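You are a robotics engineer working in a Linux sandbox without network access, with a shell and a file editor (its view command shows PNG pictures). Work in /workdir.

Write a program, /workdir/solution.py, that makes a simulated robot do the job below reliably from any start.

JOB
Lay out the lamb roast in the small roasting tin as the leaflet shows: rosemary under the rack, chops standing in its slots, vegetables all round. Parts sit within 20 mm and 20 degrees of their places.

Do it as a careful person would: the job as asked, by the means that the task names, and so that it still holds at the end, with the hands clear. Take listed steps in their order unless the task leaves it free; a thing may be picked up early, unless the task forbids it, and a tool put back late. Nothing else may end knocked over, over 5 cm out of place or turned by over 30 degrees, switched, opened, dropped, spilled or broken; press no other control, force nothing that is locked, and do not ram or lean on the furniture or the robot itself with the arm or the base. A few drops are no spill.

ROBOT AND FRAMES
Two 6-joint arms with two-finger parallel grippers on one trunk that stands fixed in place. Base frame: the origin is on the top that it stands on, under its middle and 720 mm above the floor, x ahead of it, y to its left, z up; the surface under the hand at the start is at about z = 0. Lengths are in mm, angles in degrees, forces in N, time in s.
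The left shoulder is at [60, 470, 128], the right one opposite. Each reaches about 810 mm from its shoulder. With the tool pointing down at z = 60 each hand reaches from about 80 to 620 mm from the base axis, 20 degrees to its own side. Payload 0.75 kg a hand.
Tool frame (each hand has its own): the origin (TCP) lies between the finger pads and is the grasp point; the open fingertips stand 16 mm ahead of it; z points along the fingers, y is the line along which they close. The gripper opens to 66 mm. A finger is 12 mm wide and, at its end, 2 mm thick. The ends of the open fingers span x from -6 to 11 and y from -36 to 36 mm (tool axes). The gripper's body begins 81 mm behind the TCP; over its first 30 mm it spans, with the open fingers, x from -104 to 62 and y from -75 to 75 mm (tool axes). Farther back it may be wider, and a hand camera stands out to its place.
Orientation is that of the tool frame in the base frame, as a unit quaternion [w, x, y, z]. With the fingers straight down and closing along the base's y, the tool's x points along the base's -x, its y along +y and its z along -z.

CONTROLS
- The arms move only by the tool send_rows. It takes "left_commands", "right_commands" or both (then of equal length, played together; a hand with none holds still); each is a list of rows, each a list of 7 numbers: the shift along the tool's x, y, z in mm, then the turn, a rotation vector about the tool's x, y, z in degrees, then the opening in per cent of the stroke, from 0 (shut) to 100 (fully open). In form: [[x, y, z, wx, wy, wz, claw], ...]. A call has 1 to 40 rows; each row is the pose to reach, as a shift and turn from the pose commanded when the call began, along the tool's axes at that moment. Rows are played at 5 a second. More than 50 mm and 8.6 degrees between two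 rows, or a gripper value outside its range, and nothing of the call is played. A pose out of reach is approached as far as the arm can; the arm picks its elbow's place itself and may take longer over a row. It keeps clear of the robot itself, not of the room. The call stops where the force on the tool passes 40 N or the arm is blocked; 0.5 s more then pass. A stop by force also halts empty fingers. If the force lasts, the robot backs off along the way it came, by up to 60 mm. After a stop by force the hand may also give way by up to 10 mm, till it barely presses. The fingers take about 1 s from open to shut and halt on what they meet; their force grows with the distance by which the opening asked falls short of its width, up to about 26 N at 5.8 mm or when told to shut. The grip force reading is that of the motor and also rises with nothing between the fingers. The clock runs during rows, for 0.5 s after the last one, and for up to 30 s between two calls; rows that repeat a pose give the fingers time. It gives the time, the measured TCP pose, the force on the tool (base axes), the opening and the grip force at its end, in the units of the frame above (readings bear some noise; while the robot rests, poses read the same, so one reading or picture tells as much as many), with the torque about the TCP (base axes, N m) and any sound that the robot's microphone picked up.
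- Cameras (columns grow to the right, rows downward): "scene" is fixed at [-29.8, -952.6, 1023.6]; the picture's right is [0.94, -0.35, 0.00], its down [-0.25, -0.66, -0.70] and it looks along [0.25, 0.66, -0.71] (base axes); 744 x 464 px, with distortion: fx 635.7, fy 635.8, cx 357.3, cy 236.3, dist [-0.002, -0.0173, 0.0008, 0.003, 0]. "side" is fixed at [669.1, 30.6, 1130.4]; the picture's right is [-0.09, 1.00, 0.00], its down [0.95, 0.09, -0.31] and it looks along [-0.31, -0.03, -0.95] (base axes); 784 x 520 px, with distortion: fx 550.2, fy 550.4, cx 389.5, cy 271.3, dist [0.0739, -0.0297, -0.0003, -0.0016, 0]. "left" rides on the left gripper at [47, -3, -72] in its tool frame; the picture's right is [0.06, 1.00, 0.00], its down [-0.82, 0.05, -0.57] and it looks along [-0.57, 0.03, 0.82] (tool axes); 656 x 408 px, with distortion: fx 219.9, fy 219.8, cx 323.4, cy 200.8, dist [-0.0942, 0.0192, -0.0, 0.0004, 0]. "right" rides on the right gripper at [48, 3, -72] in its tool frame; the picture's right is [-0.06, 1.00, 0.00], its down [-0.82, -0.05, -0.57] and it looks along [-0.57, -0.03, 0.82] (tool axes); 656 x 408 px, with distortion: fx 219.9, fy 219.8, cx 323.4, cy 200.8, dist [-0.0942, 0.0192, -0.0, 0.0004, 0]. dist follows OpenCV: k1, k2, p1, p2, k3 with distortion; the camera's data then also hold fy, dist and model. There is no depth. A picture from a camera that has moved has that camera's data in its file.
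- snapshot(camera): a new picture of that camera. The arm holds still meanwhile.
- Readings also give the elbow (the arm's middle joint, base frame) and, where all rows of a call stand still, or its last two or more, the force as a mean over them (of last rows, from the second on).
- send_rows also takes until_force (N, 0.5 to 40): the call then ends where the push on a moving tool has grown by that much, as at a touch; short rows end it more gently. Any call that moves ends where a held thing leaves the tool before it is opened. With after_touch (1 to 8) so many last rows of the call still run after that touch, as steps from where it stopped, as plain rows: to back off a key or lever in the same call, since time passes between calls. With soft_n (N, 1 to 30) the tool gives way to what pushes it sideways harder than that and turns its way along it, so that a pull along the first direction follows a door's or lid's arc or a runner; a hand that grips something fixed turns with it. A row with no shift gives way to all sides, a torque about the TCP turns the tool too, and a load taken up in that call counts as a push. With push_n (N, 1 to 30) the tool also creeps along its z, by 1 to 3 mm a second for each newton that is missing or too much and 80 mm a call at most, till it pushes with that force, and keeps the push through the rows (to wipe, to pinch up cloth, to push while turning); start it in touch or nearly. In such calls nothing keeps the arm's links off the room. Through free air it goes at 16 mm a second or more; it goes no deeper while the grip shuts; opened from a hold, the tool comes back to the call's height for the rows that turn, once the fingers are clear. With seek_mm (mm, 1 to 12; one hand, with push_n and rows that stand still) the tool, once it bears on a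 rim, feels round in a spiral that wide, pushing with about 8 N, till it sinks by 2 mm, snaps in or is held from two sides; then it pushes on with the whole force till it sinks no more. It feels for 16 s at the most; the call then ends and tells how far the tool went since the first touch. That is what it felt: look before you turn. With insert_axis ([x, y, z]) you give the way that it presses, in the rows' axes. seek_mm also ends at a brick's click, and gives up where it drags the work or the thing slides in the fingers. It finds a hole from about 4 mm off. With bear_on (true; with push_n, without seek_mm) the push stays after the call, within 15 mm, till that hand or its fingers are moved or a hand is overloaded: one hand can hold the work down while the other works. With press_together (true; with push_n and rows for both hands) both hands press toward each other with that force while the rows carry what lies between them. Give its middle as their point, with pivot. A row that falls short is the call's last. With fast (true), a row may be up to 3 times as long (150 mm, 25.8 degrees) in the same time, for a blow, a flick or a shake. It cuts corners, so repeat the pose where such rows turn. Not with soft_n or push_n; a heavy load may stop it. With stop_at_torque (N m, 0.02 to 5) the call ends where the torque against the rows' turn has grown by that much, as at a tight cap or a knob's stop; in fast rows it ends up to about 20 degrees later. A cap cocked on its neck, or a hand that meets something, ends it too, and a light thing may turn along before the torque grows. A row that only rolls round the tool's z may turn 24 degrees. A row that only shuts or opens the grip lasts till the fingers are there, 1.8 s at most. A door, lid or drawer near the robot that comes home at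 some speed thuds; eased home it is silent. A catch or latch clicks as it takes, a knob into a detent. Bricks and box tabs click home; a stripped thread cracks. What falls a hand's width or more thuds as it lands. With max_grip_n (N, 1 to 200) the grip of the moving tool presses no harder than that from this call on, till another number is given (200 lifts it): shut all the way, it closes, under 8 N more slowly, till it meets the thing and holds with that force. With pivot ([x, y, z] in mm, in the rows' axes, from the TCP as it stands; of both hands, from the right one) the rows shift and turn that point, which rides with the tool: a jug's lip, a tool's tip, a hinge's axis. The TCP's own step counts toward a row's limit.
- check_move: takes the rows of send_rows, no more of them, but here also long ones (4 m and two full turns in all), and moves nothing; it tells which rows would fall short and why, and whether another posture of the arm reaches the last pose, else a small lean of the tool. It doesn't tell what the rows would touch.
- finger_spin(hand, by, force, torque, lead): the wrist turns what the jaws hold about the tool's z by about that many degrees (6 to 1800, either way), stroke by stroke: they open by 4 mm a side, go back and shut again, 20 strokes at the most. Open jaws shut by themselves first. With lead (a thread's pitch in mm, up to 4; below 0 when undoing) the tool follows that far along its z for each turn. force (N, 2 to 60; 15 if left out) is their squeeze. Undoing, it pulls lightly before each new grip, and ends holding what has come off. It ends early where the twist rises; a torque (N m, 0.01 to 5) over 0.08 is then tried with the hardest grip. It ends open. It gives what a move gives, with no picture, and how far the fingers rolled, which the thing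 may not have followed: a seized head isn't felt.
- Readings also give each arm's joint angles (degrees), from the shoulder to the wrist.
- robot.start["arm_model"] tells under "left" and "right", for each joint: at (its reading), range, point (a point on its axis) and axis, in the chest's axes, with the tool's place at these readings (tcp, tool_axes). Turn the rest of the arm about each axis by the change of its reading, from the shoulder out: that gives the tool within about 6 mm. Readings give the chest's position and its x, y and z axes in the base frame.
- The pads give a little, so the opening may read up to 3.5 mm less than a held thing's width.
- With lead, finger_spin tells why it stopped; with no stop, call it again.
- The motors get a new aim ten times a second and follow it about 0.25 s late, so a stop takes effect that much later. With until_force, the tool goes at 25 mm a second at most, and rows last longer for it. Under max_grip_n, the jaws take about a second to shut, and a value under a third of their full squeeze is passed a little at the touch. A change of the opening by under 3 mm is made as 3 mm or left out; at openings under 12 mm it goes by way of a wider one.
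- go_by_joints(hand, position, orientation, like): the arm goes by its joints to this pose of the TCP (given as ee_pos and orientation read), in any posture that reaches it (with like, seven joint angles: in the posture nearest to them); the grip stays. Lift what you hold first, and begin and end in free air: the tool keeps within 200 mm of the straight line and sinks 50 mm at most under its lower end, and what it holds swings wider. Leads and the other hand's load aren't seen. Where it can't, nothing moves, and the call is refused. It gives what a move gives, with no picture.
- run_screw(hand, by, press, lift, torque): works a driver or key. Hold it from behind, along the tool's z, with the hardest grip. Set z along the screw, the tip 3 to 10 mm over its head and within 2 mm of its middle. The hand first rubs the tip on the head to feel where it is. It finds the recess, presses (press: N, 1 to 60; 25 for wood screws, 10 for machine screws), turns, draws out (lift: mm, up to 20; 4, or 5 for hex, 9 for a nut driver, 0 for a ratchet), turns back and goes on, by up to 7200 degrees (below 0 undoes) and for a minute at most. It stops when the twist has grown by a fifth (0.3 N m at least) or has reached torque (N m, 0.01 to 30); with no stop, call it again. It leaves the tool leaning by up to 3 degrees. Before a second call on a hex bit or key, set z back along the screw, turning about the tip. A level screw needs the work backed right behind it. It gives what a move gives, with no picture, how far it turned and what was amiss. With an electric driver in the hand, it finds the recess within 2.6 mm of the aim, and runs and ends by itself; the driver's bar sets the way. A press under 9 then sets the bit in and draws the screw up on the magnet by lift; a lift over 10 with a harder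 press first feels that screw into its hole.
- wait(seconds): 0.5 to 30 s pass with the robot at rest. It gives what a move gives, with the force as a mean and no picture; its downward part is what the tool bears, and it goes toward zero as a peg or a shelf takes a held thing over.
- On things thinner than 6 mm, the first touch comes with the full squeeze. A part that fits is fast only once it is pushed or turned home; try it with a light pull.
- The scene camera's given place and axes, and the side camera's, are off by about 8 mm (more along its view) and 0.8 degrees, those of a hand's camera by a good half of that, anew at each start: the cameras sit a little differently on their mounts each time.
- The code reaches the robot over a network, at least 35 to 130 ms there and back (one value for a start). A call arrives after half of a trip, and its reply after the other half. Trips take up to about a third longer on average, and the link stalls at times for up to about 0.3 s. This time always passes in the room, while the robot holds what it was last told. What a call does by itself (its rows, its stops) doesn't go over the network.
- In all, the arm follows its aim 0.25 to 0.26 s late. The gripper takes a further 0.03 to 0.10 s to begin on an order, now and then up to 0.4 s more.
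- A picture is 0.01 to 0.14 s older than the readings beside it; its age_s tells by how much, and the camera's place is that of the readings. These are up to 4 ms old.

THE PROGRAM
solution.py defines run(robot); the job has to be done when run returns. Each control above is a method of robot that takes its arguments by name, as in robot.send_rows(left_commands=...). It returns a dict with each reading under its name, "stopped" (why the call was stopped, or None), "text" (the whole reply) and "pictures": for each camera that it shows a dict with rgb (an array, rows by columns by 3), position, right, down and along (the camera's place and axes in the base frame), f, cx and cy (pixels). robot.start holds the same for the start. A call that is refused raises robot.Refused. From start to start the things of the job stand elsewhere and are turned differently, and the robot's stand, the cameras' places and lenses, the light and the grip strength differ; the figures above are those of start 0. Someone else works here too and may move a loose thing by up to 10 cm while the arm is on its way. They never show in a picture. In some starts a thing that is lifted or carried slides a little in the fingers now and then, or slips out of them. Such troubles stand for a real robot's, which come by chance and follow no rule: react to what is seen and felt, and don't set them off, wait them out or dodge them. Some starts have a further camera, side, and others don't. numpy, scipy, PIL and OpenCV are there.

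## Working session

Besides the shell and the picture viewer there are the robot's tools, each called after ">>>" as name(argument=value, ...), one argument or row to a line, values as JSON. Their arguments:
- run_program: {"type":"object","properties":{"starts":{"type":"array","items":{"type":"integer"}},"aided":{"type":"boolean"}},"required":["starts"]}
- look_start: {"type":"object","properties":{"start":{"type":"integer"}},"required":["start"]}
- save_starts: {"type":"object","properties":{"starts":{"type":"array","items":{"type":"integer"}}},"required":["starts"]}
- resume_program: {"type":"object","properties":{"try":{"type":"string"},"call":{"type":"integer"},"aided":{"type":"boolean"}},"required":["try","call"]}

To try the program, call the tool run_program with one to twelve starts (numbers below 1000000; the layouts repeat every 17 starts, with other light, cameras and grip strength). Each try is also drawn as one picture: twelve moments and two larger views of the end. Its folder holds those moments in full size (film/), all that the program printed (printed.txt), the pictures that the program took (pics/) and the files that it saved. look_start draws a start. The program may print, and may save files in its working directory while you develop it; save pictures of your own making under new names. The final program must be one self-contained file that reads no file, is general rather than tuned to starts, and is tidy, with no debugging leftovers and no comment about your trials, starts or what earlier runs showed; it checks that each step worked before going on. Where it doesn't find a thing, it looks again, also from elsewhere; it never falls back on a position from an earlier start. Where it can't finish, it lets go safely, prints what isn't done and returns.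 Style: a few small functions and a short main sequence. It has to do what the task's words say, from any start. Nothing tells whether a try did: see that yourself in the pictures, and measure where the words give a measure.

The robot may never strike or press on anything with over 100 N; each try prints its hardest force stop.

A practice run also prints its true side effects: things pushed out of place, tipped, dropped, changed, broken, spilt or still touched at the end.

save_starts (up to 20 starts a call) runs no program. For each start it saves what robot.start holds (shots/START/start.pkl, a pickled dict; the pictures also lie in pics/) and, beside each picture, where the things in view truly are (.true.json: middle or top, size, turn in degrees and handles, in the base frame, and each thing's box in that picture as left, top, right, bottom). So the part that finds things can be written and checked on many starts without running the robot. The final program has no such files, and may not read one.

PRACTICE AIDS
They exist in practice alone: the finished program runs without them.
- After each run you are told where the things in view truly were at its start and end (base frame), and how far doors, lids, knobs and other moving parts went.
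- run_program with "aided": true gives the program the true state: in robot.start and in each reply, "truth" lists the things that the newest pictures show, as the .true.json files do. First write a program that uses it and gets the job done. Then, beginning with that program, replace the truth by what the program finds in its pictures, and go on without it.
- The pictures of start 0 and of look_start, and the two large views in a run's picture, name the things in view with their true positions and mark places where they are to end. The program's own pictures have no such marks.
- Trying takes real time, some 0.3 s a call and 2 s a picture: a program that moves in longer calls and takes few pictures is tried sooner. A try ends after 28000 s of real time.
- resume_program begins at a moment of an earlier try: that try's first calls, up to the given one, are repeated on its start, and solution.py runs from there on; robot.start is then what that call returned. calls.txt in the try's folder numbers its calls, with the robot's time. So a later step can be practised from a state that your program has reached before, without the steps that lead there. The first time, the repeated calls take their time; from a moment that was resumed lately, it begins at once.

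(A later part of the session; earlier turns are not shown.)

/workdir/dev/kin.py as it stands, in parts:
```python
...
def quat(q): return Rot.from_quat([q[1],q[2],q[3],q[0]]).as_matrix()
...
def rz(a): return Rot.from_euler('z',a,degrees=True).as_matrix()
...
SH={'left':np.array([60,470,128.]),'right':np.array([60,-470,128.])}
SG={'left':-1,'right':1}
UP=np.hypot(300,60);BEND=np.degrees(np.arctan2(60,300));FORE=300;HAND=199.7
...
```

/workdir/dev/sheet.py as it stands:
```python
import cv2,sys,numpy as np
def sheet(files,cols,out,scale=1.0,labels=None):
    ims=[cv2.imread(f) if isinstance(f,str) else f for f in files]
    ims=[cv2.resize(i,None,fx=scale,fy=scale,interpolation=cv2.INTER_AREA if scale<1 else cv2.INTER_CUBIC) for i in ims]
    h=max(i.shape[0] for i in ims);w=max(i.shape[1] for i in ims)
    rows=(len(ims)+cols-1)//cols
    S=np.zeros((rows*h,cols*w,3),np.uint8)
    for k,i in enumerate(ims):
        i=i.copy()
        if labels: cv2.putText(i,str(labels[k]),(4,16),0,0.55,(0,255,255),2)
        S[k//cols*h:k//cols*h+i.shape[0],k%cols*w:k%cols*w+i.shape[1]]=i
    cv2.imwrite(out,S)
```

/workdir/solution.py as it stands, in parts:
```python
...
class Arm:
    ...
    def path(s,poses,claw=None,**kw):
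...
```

View /workdir/view/a.png

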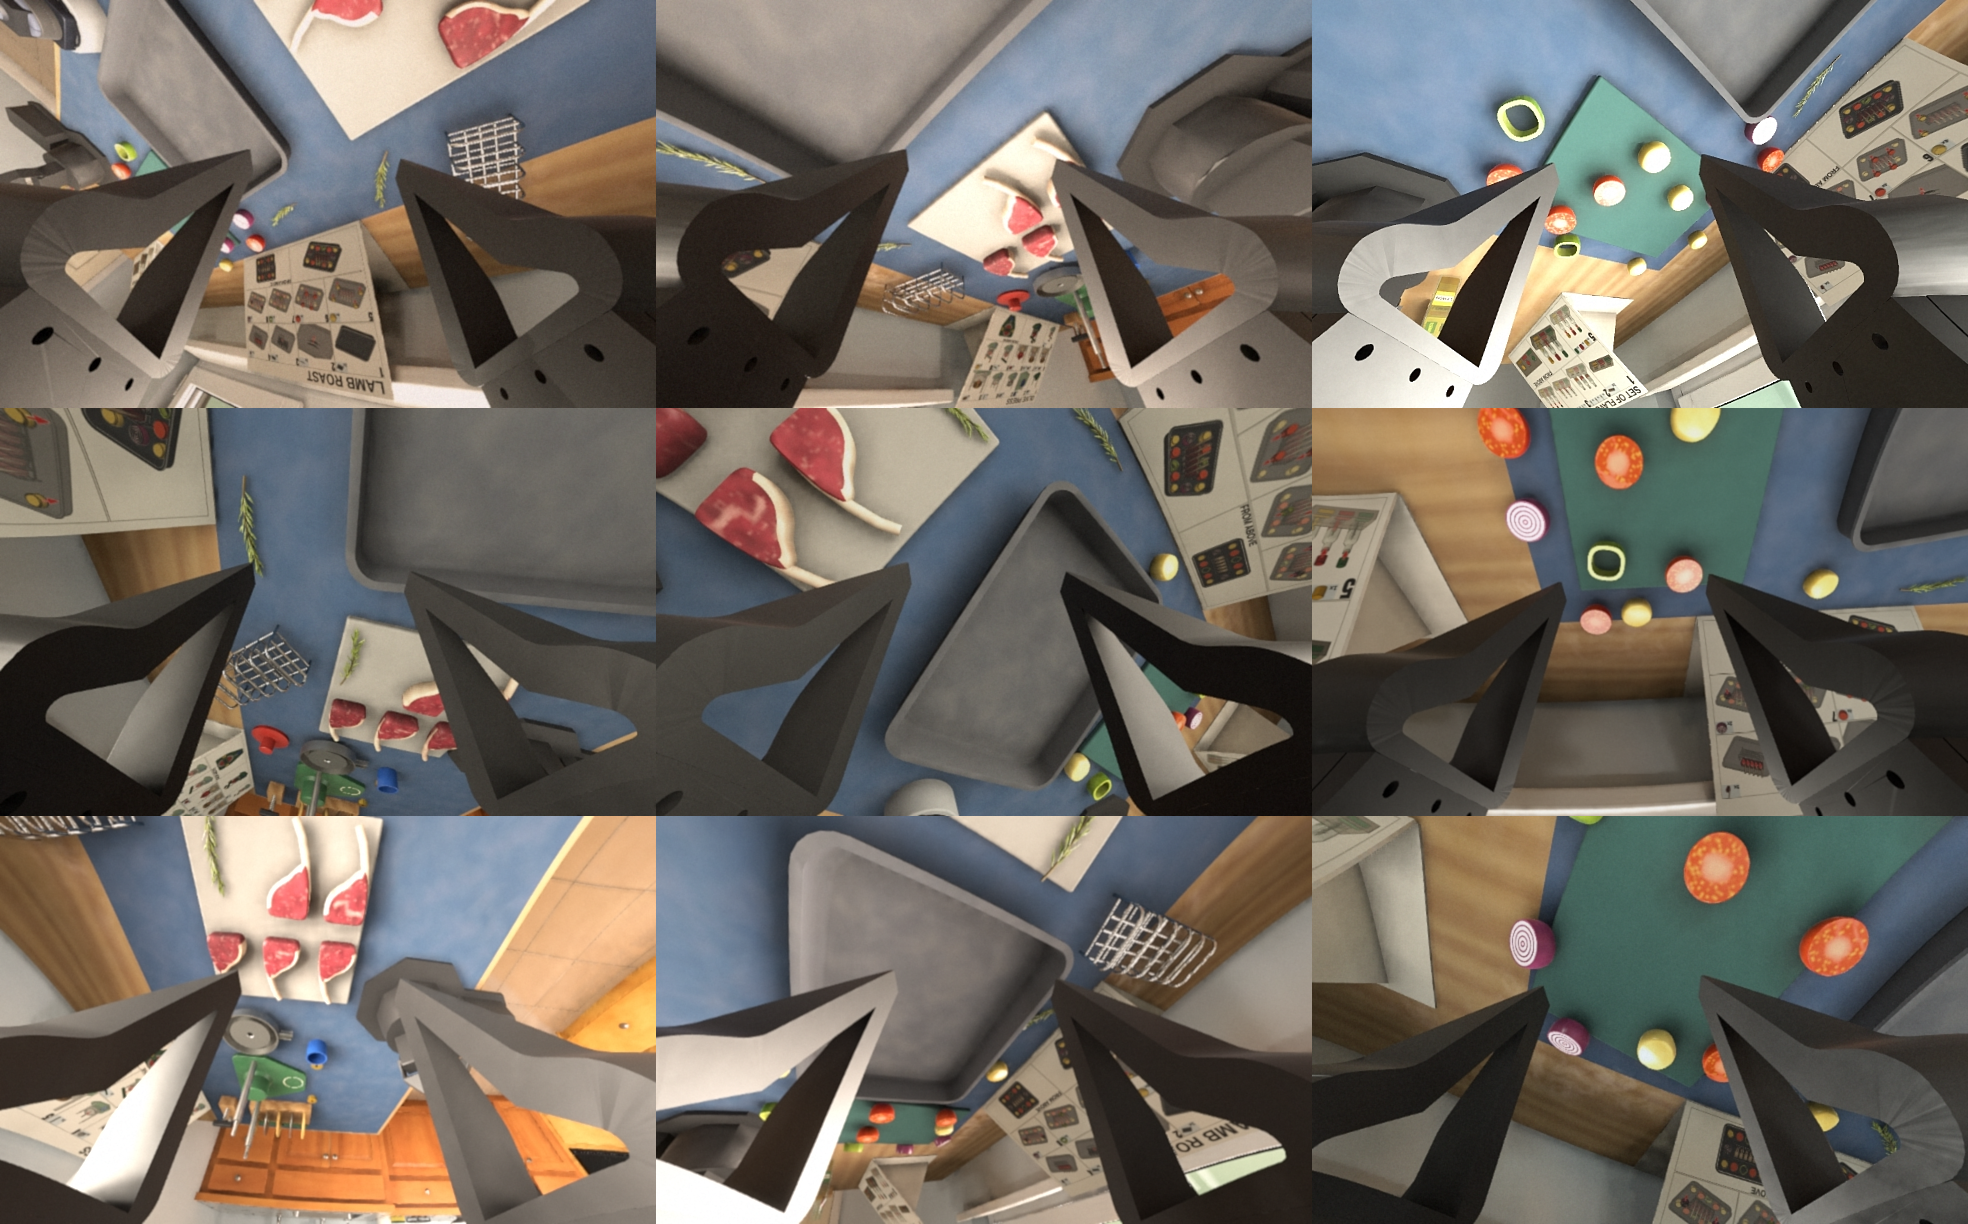

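```bash
cd /workdir; ls -l --time-style=full-iso runs/006_start*/{solution.py,printed.txt} | cut -c25-; cat > dev/cam.py <<'E'
import numpy as np, cv2
def camM(c): 
    M=np.array([c['right'],c['down'],c['along']],float);u,_,v=np.linalg.svd(M);return u@v
def pix(c,q):
    z=np.maximum(q[...,2],1e-3);x=q[...,0]/z;y=q[...,1]/z;k1,k2,p1,p2,k3=c['dist'];r=np.minimum(x*x+y*y,9);g=1+k1*r+k2*r*r
    return np.stack([c['f']*(x*g+2*p1*x*y+p2*(r+2*x*x))+c['cx'],c['fy']*(y*g+p1*(r+2*y*y)+2*p2*x*y)+c['cy']],-1)
def proj(c,P): return pix(c,(P-c['position'])@camM(c).T)
def norm(c,uv):
    K=np.array([[c['f'],0,c['cx']],[0,c['fy'],c['cy']],[0,0,1]])
    n=cv2.undistortPointsIter(np.asarray(uv,float).reshape(-1,1,2),K,np.array(c['dist'],float),None,None,(3,40,1e-9))[:,0]
    return np.c_[n,np.ones(len(n))]
def onplane(c,uv,z):
    d=norm(c,uv)@camM(c);return c['position']+d*((z-c['position'][2])/d[:,2])[:,None]
def fingermask():
    m=np.full((408,656),255,'u1')
    cv2.fillPoly(m,[np.array([[0,180],[130,165],[250,135],[268,175],[190,408],[0,408]]),np.array([[656,180],[530,165],[395,135],[378,175],[455,408],[656,408]])],0)
    return m
E
cat > dev/tracks.py <<'E'
import sys,pickle; sys.path.insert(0,'dev')
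from cam import *
from scipy.spatial import cKDTree
def feats(c):
    g=cv2.cvtColor(c['rgb'],cv2.COLOR_RGB2GRAY);g=cv2.createCLAHE(2.0,(4,4)).apply(g)
    sift=cv2.SIFT_create(1200,contrastThreshold=0.02,enable_precise_upscale=True);fm=fingermask();out=[]
    for O,A,B,ar,br in ((np.array([0,0,15.]),np.array([0,1,0.]),np.array([1,0,0.]),(-800,800),(0,640)),(np.array([595,0,0.]),np.array([0,-1,0.]),np.array([-.643,0,-.766]),(-330,330),(-300,0))):
        s=1.0
        a,b=np.meshgrid(np.arange(*ar,s),np.arange(*br,s));P=O+a[...,None]*A+b[...,None]*B
        q=(P-c['position'])@camM(c).T;uv=pix(c,q).astype('f4');d=np.linalg.norm(q,axis=-1)
        n=np.cross(A,B);h=abs((c['position']-O)@n)
        ok=(cv2.remap(fm,uv[...,0],uv[...,1],cv2.INTER_NEAREST)>0)&(q[...,2]>.4*d)&(h/d>.42)&(d<620)
        im=cv2.remap(g,uv[...,0],uv[...,1],cv2.INTER_CUBIC,borderMode=cv2.BORDER_REPLICATE)
        ok=cv2.erode(ok.astype('u1'),np.ones((11,11)))
        if ok.sum()<500: continue
        x,y,w,hh=cv2.boundingRect(ok)
        k,de=sift.detectAndCompute(im[y:y+hh,x:x+w],ok[y:y+hh,x:x+w])
        if not k: continue
        keep=np.array([kk.size<22 for kk in k]);pt=np.array([kk.pt for kk in k])[keep]+[x,y];de=de[keep]
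        W=O+(pt[:,:1]*s+ar[0])*A+(pt[:,1:]*s+br[0])*B
        out.append((W,proj(c,W),np.sqrt(de/de.sum(1,keepdims=True))))
    return [np.concatenate(x) for x in zip(*out)]
for st in sys.argv[1:]:
    log=[l for l in pickle.load(open(f'runs/006_start{st}/log.pkl','rb')) if l[1] is not None]
    C=[l[3]['pictures'][l[0]] for l in log];F=[feats(c) for c in C];N=[norm(c,f[1]) for c,f in zip(C,F)]
    pairs=[]
    for i in range(len(C)):
        for j in range(i):
            if len(F[i][0])<8 or len(F[j][0])<8: continue
            D=2-2*F[i][2]@F[j][2].T;far=np.linalg.norm(F[i][0][:,None]-F[j][0][None],axis=-1)>90;D[far]=2
            b=D.argmin(1);s2=np.partition(D,1,axis=1)[:,:2];ok=(s2[:,0]<.6*s2[:,1])&(s2[:,0]<.22)&(D.argmin(0)[b]==np.arange(len(b)))
            a=np.nonzero(ok)[0];b=b[ok]
            if len(a)<7: continue
            M,inl=cv2.estimateAffine2D(F[i][0][a,:2].copy(),F[j][0][b,:2].copy(),ransacReprojThreshold=10)
            if M is None: continue
            inl=inl[:,0]>0
            if inl.sum()>=6: pairs.append((i,j,a[inl],b[inl]))
    par={}
    def root(x):
        while par.setdefault(x,x)!=x: par[x]=par[par[x]];x=par[x]
        return x
    for i,j,a,b in pairs:
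        for x,y in zip(a,b): par[root((i,x))]=root((j,y))
    T={}
    for x in list(par): T.setdefault(root(x),[]).append(x)
    obs=[];P=[]
    for t in T.values():
        if len(t)<3 or len({v for v,_ in t})<.8*len(t): continue
        seen=set()
        for v,k in t:
            if v in seen: continue
            seen.add(v);obs.append((v,len(P),*N[v][k][:2]))
        P.append(np.median([F[v][0][k] for v,k in t],0))
    obs=np.array(obs);print(st,len(pairs),len(P),len(obs),np.bincount(obs[:,0].astype(int),minlength=90))
    pickle.dump((obs,np.array(P)),open(f'dev/tracks{st}.pkl','wb'))
E
time python3 dev/tracks.py 0 9 12
```

```text
 9648 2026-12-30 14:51:23.668989951 +0000 runs/006_start0/printed.txt
 5310 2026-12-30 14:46:42.551655677 +0000 runs/006_start0/solution.py
 9640 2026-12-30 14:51:21.912774565 +0000 runs/006_start12/printed.txt
 5310 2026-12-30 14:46:42.731003786 +0000 runs/006_start12/solution.py
 9635 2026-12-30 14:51:22.461543833 +0000 runs/006_start9/printed.txt
 5310 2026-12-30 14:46:42.981086681 +0000 runs/006_start9/solution.py
0 1774 3130 18100 [288 183 134 307  82 365 107 146 408 189 206  85 179 185 224 150 314 119
  61 409 172 280 165 236 242 188 302  97 323  92  11 219 271 200 413  67
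 128 444 204 261 136 108 373 177 135 257 362 237 283  15 521 229 454 127
  88 288 229 130 243  53  42 368  76 108 194 184  81 120 144 290 143 305
 154 186 224 166  71 115 193 191  58  43 182 389  41 410 180 122 346  73]
9 1709 2618 15514 [227 110 149 278 125 300 102 111 409  95 206  92 163 196 269  78 336 228
  80 316 200 255 193 286 329 200 218  85 275  60  44 162 102 168 419  61
  87 414 233 306 141 175 365 241  88 116 308 172 136   5 299 126 340 133
 172 197 152  75 153  33  36 166 101 105 198 182  28  91 240 231  65 185
 120  51 256 150 162 121 187 117 192  69  66 228  11 359  38 134 193  38]
12 1720 2868 17568 [202 121 158 273 143 280  71  92 335  67 298  94 198 180 200  97 301 119
 114 316  89 146 163 216 224 191 196 123 387  34  53  77 144 237 354  82
  86 349 125 244 133  88 371 138 108 241 404 249 173  14 472 298 421 147
 145 351 247 183 172  92  47 248 187 176 266 187  62 123 270 452 173 148
  78  82 332 185 116 174 264 251 129  98 201 398  37 459 142 253 322  82]
real	3m23.933s
user	6m3.477s
sys	0m7.970s
```

```bash
cd /workdir; cat > dev/ba.py <<'E'
import sys,pickle; sys.path.insert(0,'dev')
from cam import *
from kin import *
import scipy.sparse as sp, scipy.linalg as sl
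np.set_printoptions(precision=2,suppress=True,linewidth=200)
def skew(v):
    S=np.zeros(v.shape+(3,));S[...,0,1]=-v[...,2];S[...,0,2]=v[...,1];S[...,1,0]=v[...,2];S[...,1,2]=-v[...,0];S[...,2,0]=-v[...,1];S[...,2,1]=v[...,0];return S
def load(st):
    log=[l for l in pickle.load(open(f'runs/006_start{st}/log.pkl','rb')) if l[1] is not None]
    return log,[l[3]['pictures'][l[0]] for l in log]
def bundle(posefn,x0,sig,obs,P,iters=25,jac=None,scale0=15):
    v=obs[:,0].astype(int);k=obs[:,1].astype(int);x=x0.copy();P=P.copy();P0=P.copy()
    for it in range(iters):
        T,M=posefn(x)
        if jac is None:
            G=[]
            for i in range(len(x)):
                y=x.copy();y[i]+=1e-3*sig[i];T2,M2=posefn(y)
                G.append(np.c_[T2-T,Rot.from_matrix(M2.transpose(0,2,1)@M).as_rotvec()].ravel()/(1e-3*sig[i]))
            G=np.array(G).T
        else: G=jac
        d=P[k]-T[v];q=np.einsum('nij,nj->ni',M[v],d);z=np.maximum(q[:,2],20);r=(q[:,:2]/z[:,None]-obs[:,2:])
        wf=220/(1+.25*(obs[:,2:]**2).sum(1))
        e=np.linalg.norm(r,axis=1)*wf;s=max(.7,scale0*.7**it);w=wf/np.sqrt(1+(e/s)**2)/max(.5,s/2)
        D=np.zeros((len(v),2,3));D[:,0,0]=D[:,1,1]=1/z;D[:,:,2]=-q[:,:2]/z[:,None]**2
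        Jp=D@M[v]*w[:,None,None];Jc=np.concatenate([-Jp,Jp@skew(d)],2);r=(r*w[:,None]).ravel();n=len(v)
        A=sp.bsr_matrix((Jc,v,np.arange(n+1)),shape=(2*n,6*len(T))).tocsr();B=sp.bsr_matrix((Jp,k,np.arange(n+1)),shape=(2*n,3*len(P))).tocsr()
        V=np.zeros((len(P),3,3));np.add.at(V,k,Jp.transpose(0,2,1)@Jp);V+=np.eye(3)/60**2
        Vi=sp.bsr_matrix((np.linalg.inv(V),np.arange(len(P)),np.arange(len(P)+1))).tocsr();W=A.T@B
        gp=B.T@r+(P-P0).ravel()/60**2*0
        S=(A.T@A-W@Vi@W.T).toarray();g=A.T@r-W@(Vi@gp)
        H=G.T@S@G+np.diag(1/sig**2);dx=-np.linalg.solve(H,G.T@g+(x-x0*0)/sig**2)
        x+=dx;P-=(Vi@(gp+W.T@(G@dx))).reshape(-1,3)
    return x,P,e,H,S
if __name__=='__main__':
  for st in sys.argv[1:]:
    log,C=load(st);obs,P=pickle.load(open(f'dev/tracks{st}.pkl','rb'))
    T0=np.array([c['position'] for c in C]);M0=np.array([camM(c) for c in C])
    def posefn(x):
        x=x.reshape(-1,6);return T0+x[:,:3],M0@Rot.from_rotvec(-x[:,3:]).as_matrix()
    x,P,e,H,S=bundle(posefn,np.zeros(540),np.tile([8,8,8,.06,.06,.06],90),obs,P,jac=np.eye(540))
    print(st,'median px',np.median(e),(e<1.5).mean())
    T,M=posefn(x);pickle.dump((T,M,P,e,S),open(f'dev/free{st}.pkl','wb'))
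    for side,rg in (('left',range(45)),('right',range(45,90))):
        E=[]
        for i in rg:
            R=quat(log[i][2][side+'_orientation']);dR=Rot.from_rotvec(x.reshape(-1,6)[i,3:]).as_matrix()
            tcp=np.array(log[i][2][side+'_ee_pos']);tt=T[i]+dR@(tcp-T0[i])
            E.append(np.r_[R.T@(tt-tcp),np.degrees(R.T@x.reshape(-1,6)[i,3:])])
        E=np.array(E);print(side,'tool-frame err median',np.median(E,0),'mad',1.48*np.median(abs(E-np.median(E,0)),0))
        if st==sys.argv[1] and side=='left': print(np.c_[E,[log[i][2][side+'_joint angles'] for i in rg]][:16])
E
time python3 dev/ba.py 0 9 12
```

```text
0 median px 0.2797203724757499 0.8474585635359116
left tool-frame err median [-1.81  1.89  1.39 -1.13  1.15  4.99] mad [3.5  4.18 4.53 3.43 3.   1.09]
[[  -3.68    4.38   -2.24   -3.45    1.2     4.67   39.8   -26.8     0.    106.2    -9.8    93.1    29.8 ]
 [  -3.93   -0.03    0.57   -0.96   -2.74    4.3    71.8    34.5     0.     37.6   -13.1   101.9   108.3 ]
 [  -1.72   -9.6    10.6     4.12   -0.46    5.31   30.9    25.6     0.     60.6    28.3    65.7  -138.1 ]
 [   3.34    3.16    4.84   -1.12    4.4     3.7     5.8     3.3     0.     81.5    20.7   100.3   -27.  ]
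 [  -4.83    6.66    5.99   -3.71   -1.6     4.57   29.8    -8.9     0.    111.8    51.9    71.6    68.3 ]
 [  -5.65    1.76   -3.07   -2.69   -0.19    6.01   65.4    -1.9     0.    110.8   -24.     76.4    47.4 ]
 [  -9.61    1.06    4.01    2.49   -4.98    6.14   -8.3     0.6     0.    104.8     7.1    68.5   152.4 ]
 [  -0.13    5.27    4.45   -0.32    3.96    4.26   42.6    20.8     0.     58.     12.9    90.5   -27.1 ]
 [  -0.29    3.62   -3.     -2.14    3.42    4.23   28.9   -10.1     0.     96.5    -5.4   103.9    -6.4 ]
 [  -1.94   -1.3     2.36    0.04   -3.47    5.61   46.3    24.3     0.     68.7   -11.5    77.7   137.5 ]
 [   4.08   -0.43   -3.31    3.22    1.15    5.83   54.4    -8.4     0.    107.5   -29.     79.6  -113.7 ]
 [  -3.95   -9.     -3.35    3.8     1.75    7.6   -10.4   -42.2     0.    141.3     2.8    42.6  -111.4 ]
 [  -3.36   -6.47   -3.81    0.02   -3.53    4.11   50.2   -12.8     0.     91.8    -2.9   102.8   139.7 ]
 [   0.     -2.23    1.94    4.32   -0.39    4.67   30.9    15.6     0.     69.6    -8.     93.8  -139.1 ]
 [  -1.55    3.3     5.61   -4.08   -0.12    4.53   21.     24.      0.     60.2     3.6    92.5    48.9 ]
 [   6.56   -0.93    5.89   -0.37    4.83    5.04   -3.6     8.9     0.     84.5    11.8    80.8   -41.2 ]]
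right tool-frame err median [-0.12  2.92 -1.94  1.38 -0.91 -6.52] mad [7.02 7.55 3.93 3.03 2.53 1.22]
9 median px 0.2782649338025146 0.8348588371793219
left tool-frame err median [-1.68 -4.22  0.1   1.59  0.11 -4.68] mad [3.8  5.47 3.19 3.19 3.97 1.43]
right tool-frame err median [ 4.67  2.73 -0.43 -1.28 -0.45 -0.58] mad [4.85 3.39 2.09 2.58 3.29 0.45]
12 median px 0.2554751900888369 0.8583788706739527
left tool-frame err median [-2.09  3.35  1.54 -0.72  0.63 -1.96] mad [2.5  2.1  1.76 2.49 2.58 0.42]
right tool-frame err median [ 0.48  5.07 -1.24  0.66 -1.08 -5.83] mad [3.32 3.81 2.6  2.25 1.75 0.67]
real	0m4.037s
user	0m7.267s
sys	0m0.322s
```

```bash
cd /workdir; cat > dev/ba2.py <<'E'
from ba import *
def Rv(a): return Rot.from_rotvec(a).as_matrix()
def chain(side,Q):
    "axes and points of six joints, tcp, R for many postures"
    s=SG[side];q=np.radians(Q);n=len(Q);Z=np.array([0,0,1.]);Y=np.array([0,1.,0])
    A=Rv(s*q[:,:1]*Z);e=SH[side]+A@Rv((q[:,1:2]+np.radians(BEND))*Y)@[0,0,UP];B=A@Rv((q[:,1:2]+q[:,3:4])*Y);w=e+B@[0,0,FORE]
    Cc=B@Rv(s*q[:,4:5]*Z);R=Cc@Rv(q[:,5:6]*Y)@Rv(s*q[:,6:7]*Z);p=w+R[:,:,2]*HAND;o=np.tile(SH[side],(n,1))
    ax=np.stack([np.tile(s*Z,(n,1)),A[:,:,1],A[:,:,1],s*B[:,:,2],Cc[:,:,1],s*R[:,:,2]],1);pt=np.stack([o,o,e,w,w,w],1)
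    return ax,pt,p,R,e,w
def torque(side,Q):
    ax,pt,p,R,e,w=chain(side,Q);o=pt[:,0]
    masses=[(.8,(o+e)/2,2),(.7,(e+w)/2,3),(.9,w+R[:,:,2]*80,6)];tau=np.zeros((len(Q),6))
    for m,c,k in masses: tau[:,:k]+=(np.cross(c[:,None]-pt[:,:k],[0,0,-9.81e-3*m])*ax[:,:k]).sum(-1)
    return tau
if __name__=='__main__':
 for st in sys.argv[1:]:
  log,C=load(st);obs,P=pickle.load(open(f'dev/tracks{st}.pkl','rb'));Tf,Mf,P,e,S=pickle.load(open(f'dev/free{st}.pkl','rb'))
  obs=obs[e<1.5]
  T0=np.array([c['position'] for c in C]);M0=np.array([camM(c) for c in C]);D={}
  for side,rg in (('left',range(45)),('right',range(45,90))):
    Q=np.array([log[i][2][side+'_joint angles'] for i in rg]);Qc=np.array([log[i][1] for i in rg]);dq=np.diff(Qc,axis=0,prepend=Qc[:1])[:,[0,1,3,4,5,6]]
    D[side]=(np.array(rg),Q,torque(side,Q),np.sign(dq),chain(side,Q))
  for name,use in (('offs',(1,0,0,0,0)),('offs+flex',(1,1,0,0,0)),('+lash dir',(1,1,1,0,0)),('+lash tau',(1,1,1,1,0)),('+baserot',(1,1,1,1,1))):
    sig=np.concatenate([[3]*6,[5]*3,[.5]*3,[.5 if use[1] else 1e-5]*6,[.3 if use[2] else 1e-5]*6,[.3 if use[3] else 1e-5]*6,[3 if use[4] else 1e-5]*3,[5 if use[4] else 1e-5]*3]*2).astype(float)
    def posefn(x):
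        T=T0.copy();M=M0.copy()
        for y,side in zip(x.reshape(2,-1),D):
            rg,Q,tau,sg,ch=D[side];Q2=Q.copy();Q2[:,[0,1,3,4,5,6]]+=y[:6]+tau*y[12:18]+sg*y[18:24]+np.tanh(tau/.05)*y[24:30]
            c2=chain(side,Q2);R0=ch[3];R1=Rv(np.radians(y[30:33]))@c2[3];dR=R1@Rv(np.radians(y[9:12]))@R0.transpose(0,2,1)
            T[rg]=c2[2]+y[33:36]+np.einsum('nij,nj->ni',R1,np.einsum('nji,nj->ni',R0,T0[rg]-ch[2])+y[6:9]);M[rg]=M0[rg]@dR.transpose(0,2,1)
        return T,M
    x,P2,e2,H,_=bundle(posefn,np.zeros(len(sig)),sig,obs,P,iters=16)
    print(st,name,'px',np.median(e2).round(2),np.percentile(e2,90).round(2))
    if name in('offs+flex','+baserot'):
        for y in x.reshape(2,-1): print('   off',y[:6],'cam',y[6:12],'flex',y[12:18],'\n      dir',y[18:24],'tau',y[24:30],'base',y[30:])
E
cd dev; ln -sfn ../runs runs; ln -sfn . dev; time python3 ba2.py 0 9 12
```

```text
0 offs px 0.33 0.92
0 offs+flex px 0.32 0.9
   off [ 0.3   0.26  0.39 -3.47  1.59 -2.88] cam [-1.49  1.62 -1.73  0.28  0.05  1.55] flex [ 0.   -0.01 -0.13  0.09  0.22  0.  ] 
      dir [ 0. -0. -0. -0. -0. -0.] tau [0. 0. 0. 0. 0. 0.] base [ 0. -0.  0.  0. -0. -0.]
   off [ 2.41  0.41 -0.78 -3.98 -2.39 -3.34] cam [ 0.73  3.56 -1.18 -0.02 -0.08 -0.52] flex [0.   0.   0.04 0.31 0.1  0.  ] 
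      dir [ 0.  0. -0. -0. -0. -0.] tau [ 0.  0. -0.  0. -0.  0.] base [-0.  0.  0. -0.  0.  0.]
0 +lash dir px 0.32 0.9
0 +lash tau px 0.32 0.89
0 +baserot px 0.31 0.87
   off [ 0.41  0.03  0.36 -3.42  1.56 -3.58] cam [-1.67  1.08 -1.76  0.31  0.06  0.78] flex [ 0.    0.01 -0.09  0.03  0.1   0.  ] 
      dir [-0.   -0.01 -0.01 -0.02 -0.01 -0.03] tau [ 0.    0.    0.   -0.    0.02  0.  ] base [ 0.19  0.02 -0.09  1.26 -4.15 -2.5 ]
   off [ 1.94  0.29 -0.59 -3.96 -2.44 -3.19] cam [ 0.77  3.36 -1.32 -0.03 -0.09 -0.62] flex [0.   0.02 0.01 0.23 0.2  0.  ] 
      dir [-0.   -0.   -0.   -0.   -0.   -0.01] tau [ 0.    0.   -0.    0.01 -0.03  0.  ] base [-0.14  0.16  0.08 -3.68  0.59 -1.3 ]
9 offs px 0.32 0.88
9 offs+flex px 0.3 0.86
   off [-2.32 -0.32  0.51  4.77  1.    2.39] cam [-1.4  -3.4   3.07 -0.21 -0.28 -0.44] flex [ 0.    0.03 -0.19 -0.06  0.18  0.  ] 
      dir [ 0.  0. -0.  0. -0. -0.] tau [ 0. -0.  0.  0.  0.  0.] base [-0. -0. -0.  0.  0.  0.]
   off [ 0.03  0.11 -0.53  1.54 -1.94 -1.66] cam [ 5.63  1.15  0.8  -0.12 -0.35  0.32] flex [ 0.   -0.   -0.01  0.2   0.1   0.  ] 
      dir [ 0.  0. -0. -0. -0. -0.] tau [ 0. -0. -0. -0.  0.  0.] base [-0.  0. -0. -0. -0. -0.]
9 +lash dir px 0.3 0.85
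9 +lash tau px 0.3 0.85
9 +baserot px 0.27 0.8
   off [-1.94 -0.06  0.31  4.8   0.96  2.45] cam [-1.3  -3.57  3.71 -0.23 -0.29 -0.47] flex [ 0.    0.   -0.16 -0.07  0.17  0.  ] 
      dir [ 0.    0.01 -0.    0.01 -0.   -0.  ] tau [ 0.   -0.    0.    0.02  0.    0.  ] base [-0.08 -0.11 -0.17  1.68  2.09  1.49]
   off [ 0.06  0.03 -0.41  1.5  -1.97 -1.54] cam [ 5.79  0.95  0.06 -0.12 -0.35  0.13] flex [ 0.   -0.02 -0.05 -0.05 -0.06  0.  ] 
      dir [-0.    0.02 -0.   -0.02 -0.   -0.02] tau [ 0.    0.   -0.   -0.01  0.01  0.  ] base [ 0.01  0.08 -0.17 -1.71 -4.18 -1.13]
12 offs px 0.47 1.3
12 offs+flex px 0.45 1.22
   off [-0.38  0.12  1.17 -1.18  2.12  2.  ] cam [-1.8   2.42  6.29  0.18 -0.31 -0.49] flex [ 0.    0.02 -0.29  0.39  0.5   0.  ] 
      dir [ 0.  0. -0. -0. -0. -0.] tau [0. 0. 0. 0. 0. 0.] base [ 0. -0.  0.  0.  0. -0.]
   off [ 1.71  0.16  0.22 -2.38 -1.54 -4.24] cam [ 0.35  5.93  7.73 -0.07 -0.45 -0.28] flex [ 0.   -0.   -0.12  0.74  0.8   0.  ] 
      dir [ 0.  0. -0. -0. -0. -0.] tau [ 0.  0.  0. -0. -0.  0.] base [-0.  0. -0. -0. -0.  0.]
12 +lash dir px 0.41 1.07
12 +lash tau px 0.41 1.06
12 +baserot px 0.4 1.03
   off [-0.    0.29  0.85 -1.16  2.11  1.66] cam [-1.92  2.13  6.91  0.2  -0.3  -0.88] flex [ 0.   -0.01 -0.2   0.3   0.36  0.  ] 
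      dir [ 0.01  0.02 -0.01 -0.04  0.   -0.06] tau [0.   0.   0.01 0.03 0.03 0.  ] base [ 0.1  -0.15 -0.06  2.36 -1.54  1.9 ]
   off [ 1.36 -0.02  0.37 -2.39 -1.7  -4.09] cam [ 0.46  5.65  7.18 -0.09 -0.48 -0.46] flex [ 0.    0.   -0.11  0.42  0.65  0.  ] 
      dir [-0.02  0.02 -0.02 -0.08 -0.03 -0.08] tau [ 0.   -0.    0.   -0.03 -0.02  0.  ] base [-0.11  0.24 -0.05 -2.83 -2.21  1.05]
real	0m15.205s
user	0m29.793s
sys	0m0.344s
```

```bash
cd /workdir/dev; cat > ba3.py <<'E'
from ba2 import *
for st in sys.argv[1:]:
  log,C=load(st);obs,P=pickle.load(open(f'dev/tracks{st}.pkl','rb'));Tf,Mf,P,e,S=pickle.load(open(f'dev/free{st}.pkl','rb'))
  obs=obs[e<1.5];print(st,'free',np.median(e[e<1.5]).round(3))
  T0=np.array([c['position'] for c in C]);M0=np.array([camM(c) for c in C]);D={}
  for side,rg in (('left',range(45)),('right',range(45,90))):
    Q=np.array([log[i][2][side+'_joint angles'] for i in rg]);D[side]=(np.array(rg),Q,torque(side,Q),chain(side,Q))
  groups={'off':[3]*6,'cam':[5]*3+[.5]*3,'flex':[.5]*6,'gain':[.02]*6,'len':[4]*3,'shift':[5]*3,'tilt':[.5]*3,'h1':[.5]*12,'h2':[.5]*12}
  for use in (('off','cam'),('off','cam','shift'),('off','cam','len'),('off','cam','gain'),('off','cam','h1'),('off','cam','h2'),('off','cam','flex','shift','len'),tuple(groups)):
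    sig=np.concatenate([groups[g] for g in use]*2).astype(float)
    def split(y):
        o={g:np.zeros(len(v)) for g,v in groups.items()};i=0
        for g in use: o[g]=y[i:i+len(groups[g])];i+=len(groups[g])
        return o
    def posefn(x):
        T=T0.copy();M=M0.copy()
        for y,side in zip(x.reshape(2,-1),D):
            o=split(y);rg,Q,tau,ch=D[side];Q2=Q.copy();J=[0,1,3,4,5,6];q=np.radians(Q[:,J])
            Q2[:,J]+=o['off']+tau*o['flex']+o['gain']*(Q[:,J]-Q[:,J].mean(0))+o['h1'][:6]*np.sin(q)+o['h1'][6:]*np.cos(q)+o['h2'][:6]*np.sin(2*q)+o['h2'][6:]*np.cos(2*q)
            c2=chain(side,Q2);R0=ch[3];B=Rv(np.radians(o['tilt']));R1=B@c2[3];dR=R1@Rv(np.radians(o['cam'][3:]))@R0.transpose(0,2,1)
            p=c2[2]+o['len'][0]*(c2[4]-SH[side])/UP+o['len'][1]*(c2[5]-c2[4])/FORE;p=(p-SH[side])@B.T+SH[side]
            T[rg]=p+o['shift']+np.einsum('nij,nj->ni',R1,np.einsum('nji,nj->ni',R0,T0[rg]-ch[2])+o['cam'][:3]);M[rg]=M0[rg]@dR.transpose(0,2,1)
        return T,M
    x,P2,e2,H,_=bundle(posefn,np.zeros(len(sig)),sig,obs,P,iters=16)
    print(st,use,'px',np.median(e2).round(3),np.percentile(e2,90).round(2))
    if use[-1] in('len','gain') :
        for y in x.reshape(2,-1): print('    ',{g:str(split(y)[g]) for g in use[1:]})
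E
time python3 ba3.py 12 0
```

```text
12 free 0.213
12 ('off', 'cam') px 0.474 1.3
12 ('off', 'cam', 'shift') px 0.469 1.29
12 ('off', 'cam', 'len') px 0.47 1.3
     {'cam': '[-1.69  2.22  4.3   0.16 -0.35 -0.71]', 'len': '[-1.34 -0.82  0.  ]'}
     {'cam': '[ 0.53  6.16  4.21 -0.04 -0.55 -0.02]', 'len': '[-1.34 -0.7   0.  ]'}
12 ('off', 'cam', 'gain') px 0.454 1.22
     {'cam': '[-1.63  2.66  5.36  0.19 -0.34 -0.32]', 'gain': '[-0.  0.  0. -0. -0.  0.]'}
     {'cam': '[ 0.08  6.06  6.1  -0.07 -0.48 -0.01]', 'gain': '[ 0.   -0.   -0.01 -0.01 -0.01 -0.  ]'}
12 ('off', 'cam', 'h1') px 0.432 1.16
12 ('off', 'cam', 'h2') px 0.425 1.15
12 ('off', 'cam', 'flex', 'shift', 'len') px 0.451 1.21
     {'cam': '[-0.59  2.33  7.88  0.19 -0.35 -0.64]', 'flex': '[ 0.    0.03 -0.33  0.07  0.31  0.  ]', 'shift': '[-1.6   9.23 -0.35]', 'len': '[6.57 7.79 0.  ]'}
     {'cam': '[ 1.32  6.16 11.25 -0.07 -0.44 -0.28]', 'flex': '[ 0.   -0.01 -0.11  0.86  0.9   0.  ]', 'shift': '[ -7.27 -12.74   4.58]', 'len': '[6.48 6.52 0.  ]'}
12 ('off', 'cam', 'flex', 'gain', 'len', 'shift', 'tilt', 'h1', 'h2') px 0.378 1.09
0 free 0.226
0 ('off', 'cam') px 0.33 0.92
0 ('off', 'cam', 'shift') px 0.33 0.92
0 ('off', 'cam', 'len') px 0.328 0.9
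     {'cam': '[-1.47  1.78 -2.07  0.29  0.05  1.7 ]', 'len': '[0.05 0.92 0.  ]'}
     {'cam': '[ 0.91  3.77 -2.09 -0.01 -0.1  -0.33]', 'len': '[-0.06  1.35  0.  ]'}
0 ('off', 'cam', 'gain') px 0.32 0.89
     {'cam': '[-1.48  1.49 -2.04  0.28  0.05  1.36]', 'gain': '[-0. -0. -0. -0. -0.  0.]'}
     {'cam': '[ 0.63  3.55 -1.42 -0.02 -0.07 -0.52]', 'gain': '[-0. -0. -0. -0. -0.  0.]'}
0 ('off', 'cam', 'h1') px 0.311 0.88
0 ('off', 'cam', 'h2') px 0.31 0.88
0 ('off', 'cam', 'flex', 'shift', 'len') px 0.319 0.88
     {'cam': '[-0.9   1.58 -0.29  0.29  0.04  1.52]', 'flex': '[ 0.    0.   -0.18  0.05  0.24  0.  ]', 'shift': '[-1.66  2.85 -2.14]', 'len': '[3.74 4.6  0.  ]'}
     {'cam': '[ 1.33  3.57  1.18 -0.02 -0.05 -0.6 ]', 'flex': '[0.   0.02 0.04 0.44 0.24 0.  ]', 'shift': '[-7.19 -7.08 -0.09]', 'len': '[4.1  5.72 0.  ]'}
0 ('off', 'cam', 'flex', 'gain', 'len', 'shift', 'tilt', 'h1', 'h2') px 0.28 0.84
real	0m15.990s
user	0m31.330s
sys	0m0.371s
```

```bash
cd /workdir/dev; cat > ba4.py <<'E'
from ba2 import *
for st in sys.argv[1:]:
  log,C=load(st);obs,P=pickle.load(open(f'dev/tracks{st}.pkl','rb'));Tf,Mf,P,e,S=pickle.load(open(f'dev/free{st}.pkl','rb'))
  obs=obs[e<1.5];print(st,'free',np.median(e[e<1.5]).round(3))
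  T0=np.array([c['position'] for c in C]);M0=np.array([camM(c) for c in C]);D={}
  for side,rg in (('left',range(45)),('right',range(45,90))):
    Q=np.array([log[i][2][side+'_joint angles'] for i in rg]);D[side]=(np.array(rg),Q,torque(side,Q),chain(side,Q))
    R=np.array([quat(log[i][2][side+'_orientation']) for i in rg]);p=np.array([log[i][2][side+'_ee_pos'] for i in rg])
    loc=np.einsum('nji,nj->ni',R,T0[rg]-p);print(side,'cam in tool',loc.mean(0),loc.std(0),'fk-read',(D[side][3][2]-p).std(0),'age',np.mean([C[i]['age_s'] for i in rg]))
  sig=np.concatenate([[3]*6,[5]*3,[.5]*3,[.15]*270]*2).astype(float)
  def posefn(x):
        T=T0.copy();M=M0.copy()
        for y,side in zip(x.reshape(2,-1),D):
            rg,Q,tau,ch=D[side];Q2=Q.copy();J=[0,1,3,4,5,6]
            Q2[:,J]+=y[:6]+y[12:].reshape(45,6)
            c2=chain(side,Q2);R0=ch[3];R1=c2[3];dR=R1@Rv(np.radians(y[9:12]))@R0.transpose(0,2,1)
            T[rg]=c2[2]+np.einsum('nij,nj->ni',R1,np.einsum('nji,nj->ni',R0,T0[rg]-ch[2])+y[6:9]);M[rg]=M0[rg]@dR.transpose(0,2,1)
        return T,M
  x,P2,e2,H,_=bundle(posefn,np.zeros(len(sig)),sig,obs,P,iters=14)
  print('px',np.median(e2).round(3))
  pickle.dump((*posefn(x),P2,x),open(f'dev/model{st}.pkl','wb'))
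  for y,side in zip(x.reshape(2,-1),D):
    r=y[12:].reshape(45,6);print(side,y[:12],'resid std',r.std(0))
    rg=D[side][0];Qc=np.array([log[i][1] for i in rg]);dq=np.diff(Qc,axis=0,prepend=Qc[:1])[:,[0,1,3,4,5,6]]
    print('  corr dir',np.array([np.corrcoef(r[:,j],np.sign(dq[:,j]))[0,1] for j in range(6)]),'tau',np.array([np.corrcoef(r[:,j],D[side][2][:,j])[0,1] for j in range(1,5)]))
E
time python3 ba4.py 12 0 9
```

```text
12 free 0.213
left cam in tool [ 47.38  -2.86 -71.19] [0.33 0.27 0.27] fk-read [0.23 0.25 0.34] age 0.11462222222222225
right cam in tool [ 47.53   2.82 -71.57] [0.27 0.31 0.21] fk-read [0.19 0.26 0.28] age 0.11408888888888888
px 0.209
left [-0.17  0.18 -0.04 -1.42  2.22  2.49 -2.21  2.86  4.75  0.19 -0.2  -0.09] resid std [0.06 0.07 0.07 0.08 0.09 0.11]
  corr dir [-0.16 -0.03 -0.27 -0.24 -0.1  -0.57] tau [ 0.26 -0.21  0.13  0.  ]
right [ 1.68 -0.05  0.03 -2.45 -1.6  -4.27  0.42  5.94  5.69 -0.08 -0.51 -0.18] resid std [0.05 0.05 0.06 0.11 0.08 0.08]
  corr dir [ 0.03 -0.08 -0.38 -0.53 -0.52 -0.6 ] tau [0.09 0.08 0.59 0.34]
0 free 0.226
left cam in tool [ 47.43  -2.93 -71.12] [0.23 0.29 0.24] fk-read [0.25 0.27 0.34] age 0.03515555555555555
right cam in tool [ 47.6    2.79 -71.58] [0.29 0.3  0.27] fk-read [0.26 0.33 0.3 ] age 0.034800000000000005
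px 0.224
left [ 0.41  0.33 -0.22 -3.65  1.59 -4.13 -1.29  0.42 -2.22  0.29  0.04  0.12] resid std [0.04 0.08 0.06 0.05 0.07 0.05]
  corr dir [-0.1   0.05  0.26 -0.14 -0.01 -0.53] tau [ 0.34 -0.18  0.04 -0.14]
right [ 2.39  0.47 -0.65 -4.1  -2.4  -3.65  0.81  3.74 -1.94 -0.03 -0.06 -0.16] resid std [0.04 0.08 0.06 0.09 0.06 0.06]
  corr dir [ 0.14  0.52  0.19 -0.24  0.05 -0.16] tau [ 0.46  0.07  0.47 -0.17]
9 free 0.222
left cam in tool [ 47.48  -2.76 -71.11] [0.44 0.38 0.22] fk-read [0.21 0.28 0.33] age 0.04022222222222222
right cam in tool [ 47.55   2.72 -71.58] [0.27 0.32 0.23] fk-read [0.22 0.25 0.29] age 0.03666666666666667
px 0.218
left [-2.24 -0.31 -0.28  4.77  1.12  2.65 -1.28 -3.17  1.86 -0.24 -0.34 -0.06] resid std [0.03 0.05 0.07 0.09 0.06 0.05]
  corr dir [-0.23  0.11 -0.36  0.21 -0.03 -0.1 ] tau [ 0.03 -0.36 -0.65 -0.34]
right [ 0.08 -0.34 -0.31  1.55 -1.92 -1.34  5.75  0.73 -0.65 -0.11 -0.35 -0.03] resid std [0.04 0.06 0.06 0.05 0.06 0.05]
  corr dir [ 0.2   0.02 -0.31 -0.26 -0.07  0.  ] tau [-0.18  0.1   0.18  0.13]
real	0m10.489s
user	0m14.916s
sys	0m0.200s
```

```bash
cd /workdir
cd dev; cat > data.py <<'E'
from ba import *
from sheet import sheet
def views(st):
    log,C=load(st);T,M,P,x=pickle.load(open(f'dev/model{st}.pkl','rb'))
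    V=[dict(c,position=t,right=m[0],down=m[1],along=m[2],side=l[0]) for c,t,m,l in zip(C,T,M,log)]
    truth={(t['name'],tuple(t['centre'])):t for l in log for t in l[3]['truth']}
    return V,list(truth.values())
FM=fingermask()
def warp(c,P):
    q=(P-c['position'])@camM(c).T;uv=pix(c,q).astype('f4');d=np.linalg.norm(q,axis=-1)
    ok=(cv2.remap(FM,uv[...,0],uv[...,1],cv2.INTER_NEAREST)>0)&(q[...,2]>.4*d)
    return cv2.remap(c['rgb'],uv[...,0],uv[...,1],cv2.INTER_CUBIC),ok,d
def grid(c,yaw,hx,hy,s,z):
    a,b=np.meshgrid(np.arange(-hx,hx,s),np.arange(hy,-hy,-s));R=rz(yaw)
    return np.array([c[0],c[1],z])+a[...,None]*R[:,0]+b[...,None]*R[:,1]
def fuse(V,P,pw=6):
    A=np.zeros(P.shape);W=np.zeros(P.shape[:2])+1e-30
    for c in V:
        im,ok,d=warp(c,P);w=ok*((c['position'][2]-P[...,2])/d/d*200)**pw;A+=im*w[...,None];W+=w
    return (A/W[...,None]).astype('u1')
E
python3 -c "
from data import *
ims=[]
for st in (0,9,12):
    V,T=views(st)
    G=grid((380,0),-90,700,300,1,24);im=fuse(V,G)[...,::-1].copy()
    for t in T: cv2.drawMarker(im,(int(700-t['centre'][1]),int(300-(t['centre'][0]-380))),(255,0,255),0,12)
    ims.append(im)
sheet(ims[:2],1,'../view/a.png')
"
```

```text
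(no output)
```

View /workdir/view/a.png

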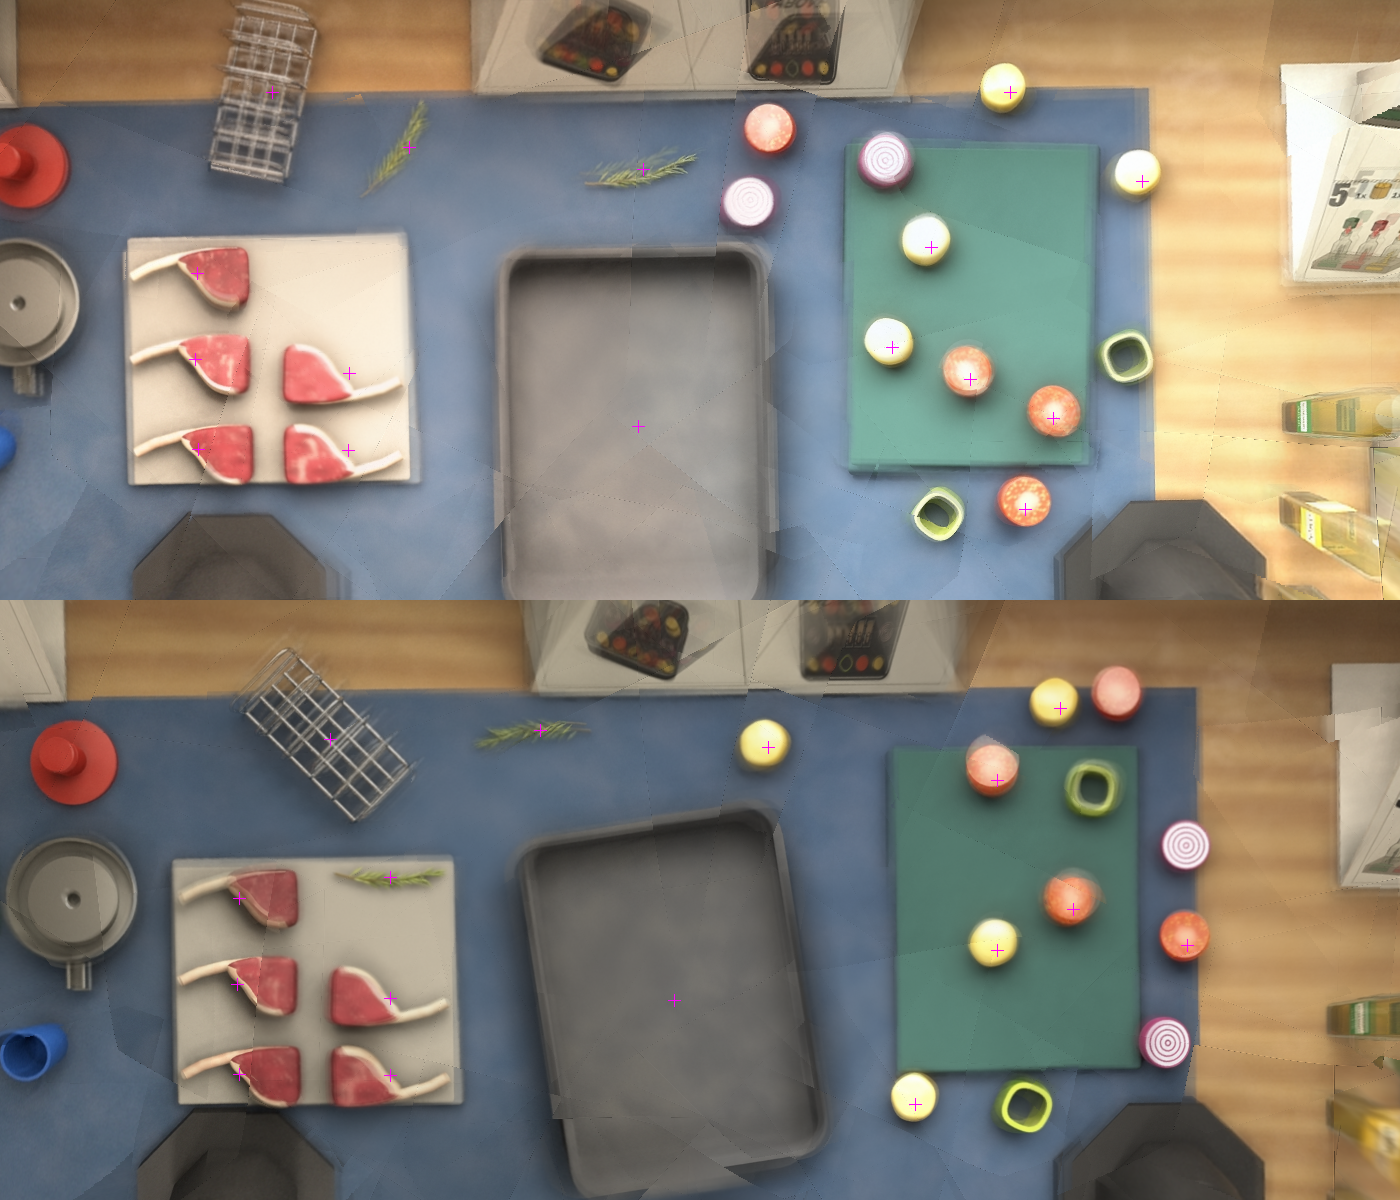

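```bash
cd /workdir/dev; python3 -c "
from data import *
V,T=views(9)
ims=[]
ch=[t for t in T if t['name']=='lamb chop']
def ticks(im,s):
    im=im[...,::-1].copy();h,w=im.shape[:2]
    for k in range(-200,201,10):
        x=int(w/2+k/s);y=int(h/2-k/s)
        for j in range(-200,201,10):
            cv2.circle(im,(x,int(h/2-j/s)),1 if (k or j) else 3,(255,255,0),-1)
    return im
for t in (ch[1],ch[3],ch[4]):
  for z in (34,24):
    ims.append(ticks(fuse(V,grid(t['centre'],t['yaw']+90,75,45,.25,z),4),.25))
r=[t for t in T if 'rack' in t['name']][0]
for z in (4,14,20,26,40,56):
    ims.append(ticks(fuse(V,grid(r['centre'],r['yaw'],100,60,1/3,z),1),1/3))
sheet(ims,3,'../view/a.png')
ims=[]
for st in (9,12,0):
  V,T=views(st);r=[t for t in T if 'rack' in t['name']][0]
  c0=np.array(r['centre']);S=[]
  for c in V:
    uv=proj(c,c0+np.array([[x,y,0] for x in(-70,70) for y in (-35,35)])@rz(r['yaw']).T)
    if ((c0-c['position'])@camM(c).T)[2]>50 and uv.min()>0 and uv[:,0].max()<655 and uv[:,1].max()<407 and all(FM[int(v),int(u)] for u,v in uv): S.append((np.linalg.norm(c0-c['position']),c))
  S.sort(key=lambda a:a[0])
  for d,c in S[:2]:
    u,v=proj(c,c0);ims.append(cv2.resize(cv2.getRectSubPix(c['rgb'],(200,150),(u,v)),None,fx=3,fy=3,interpolation=cv2.INTER_CUBIC)[...,::-1])
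sheet(ims,3,'../view/b.png')
"
```

```text
(no output)
```

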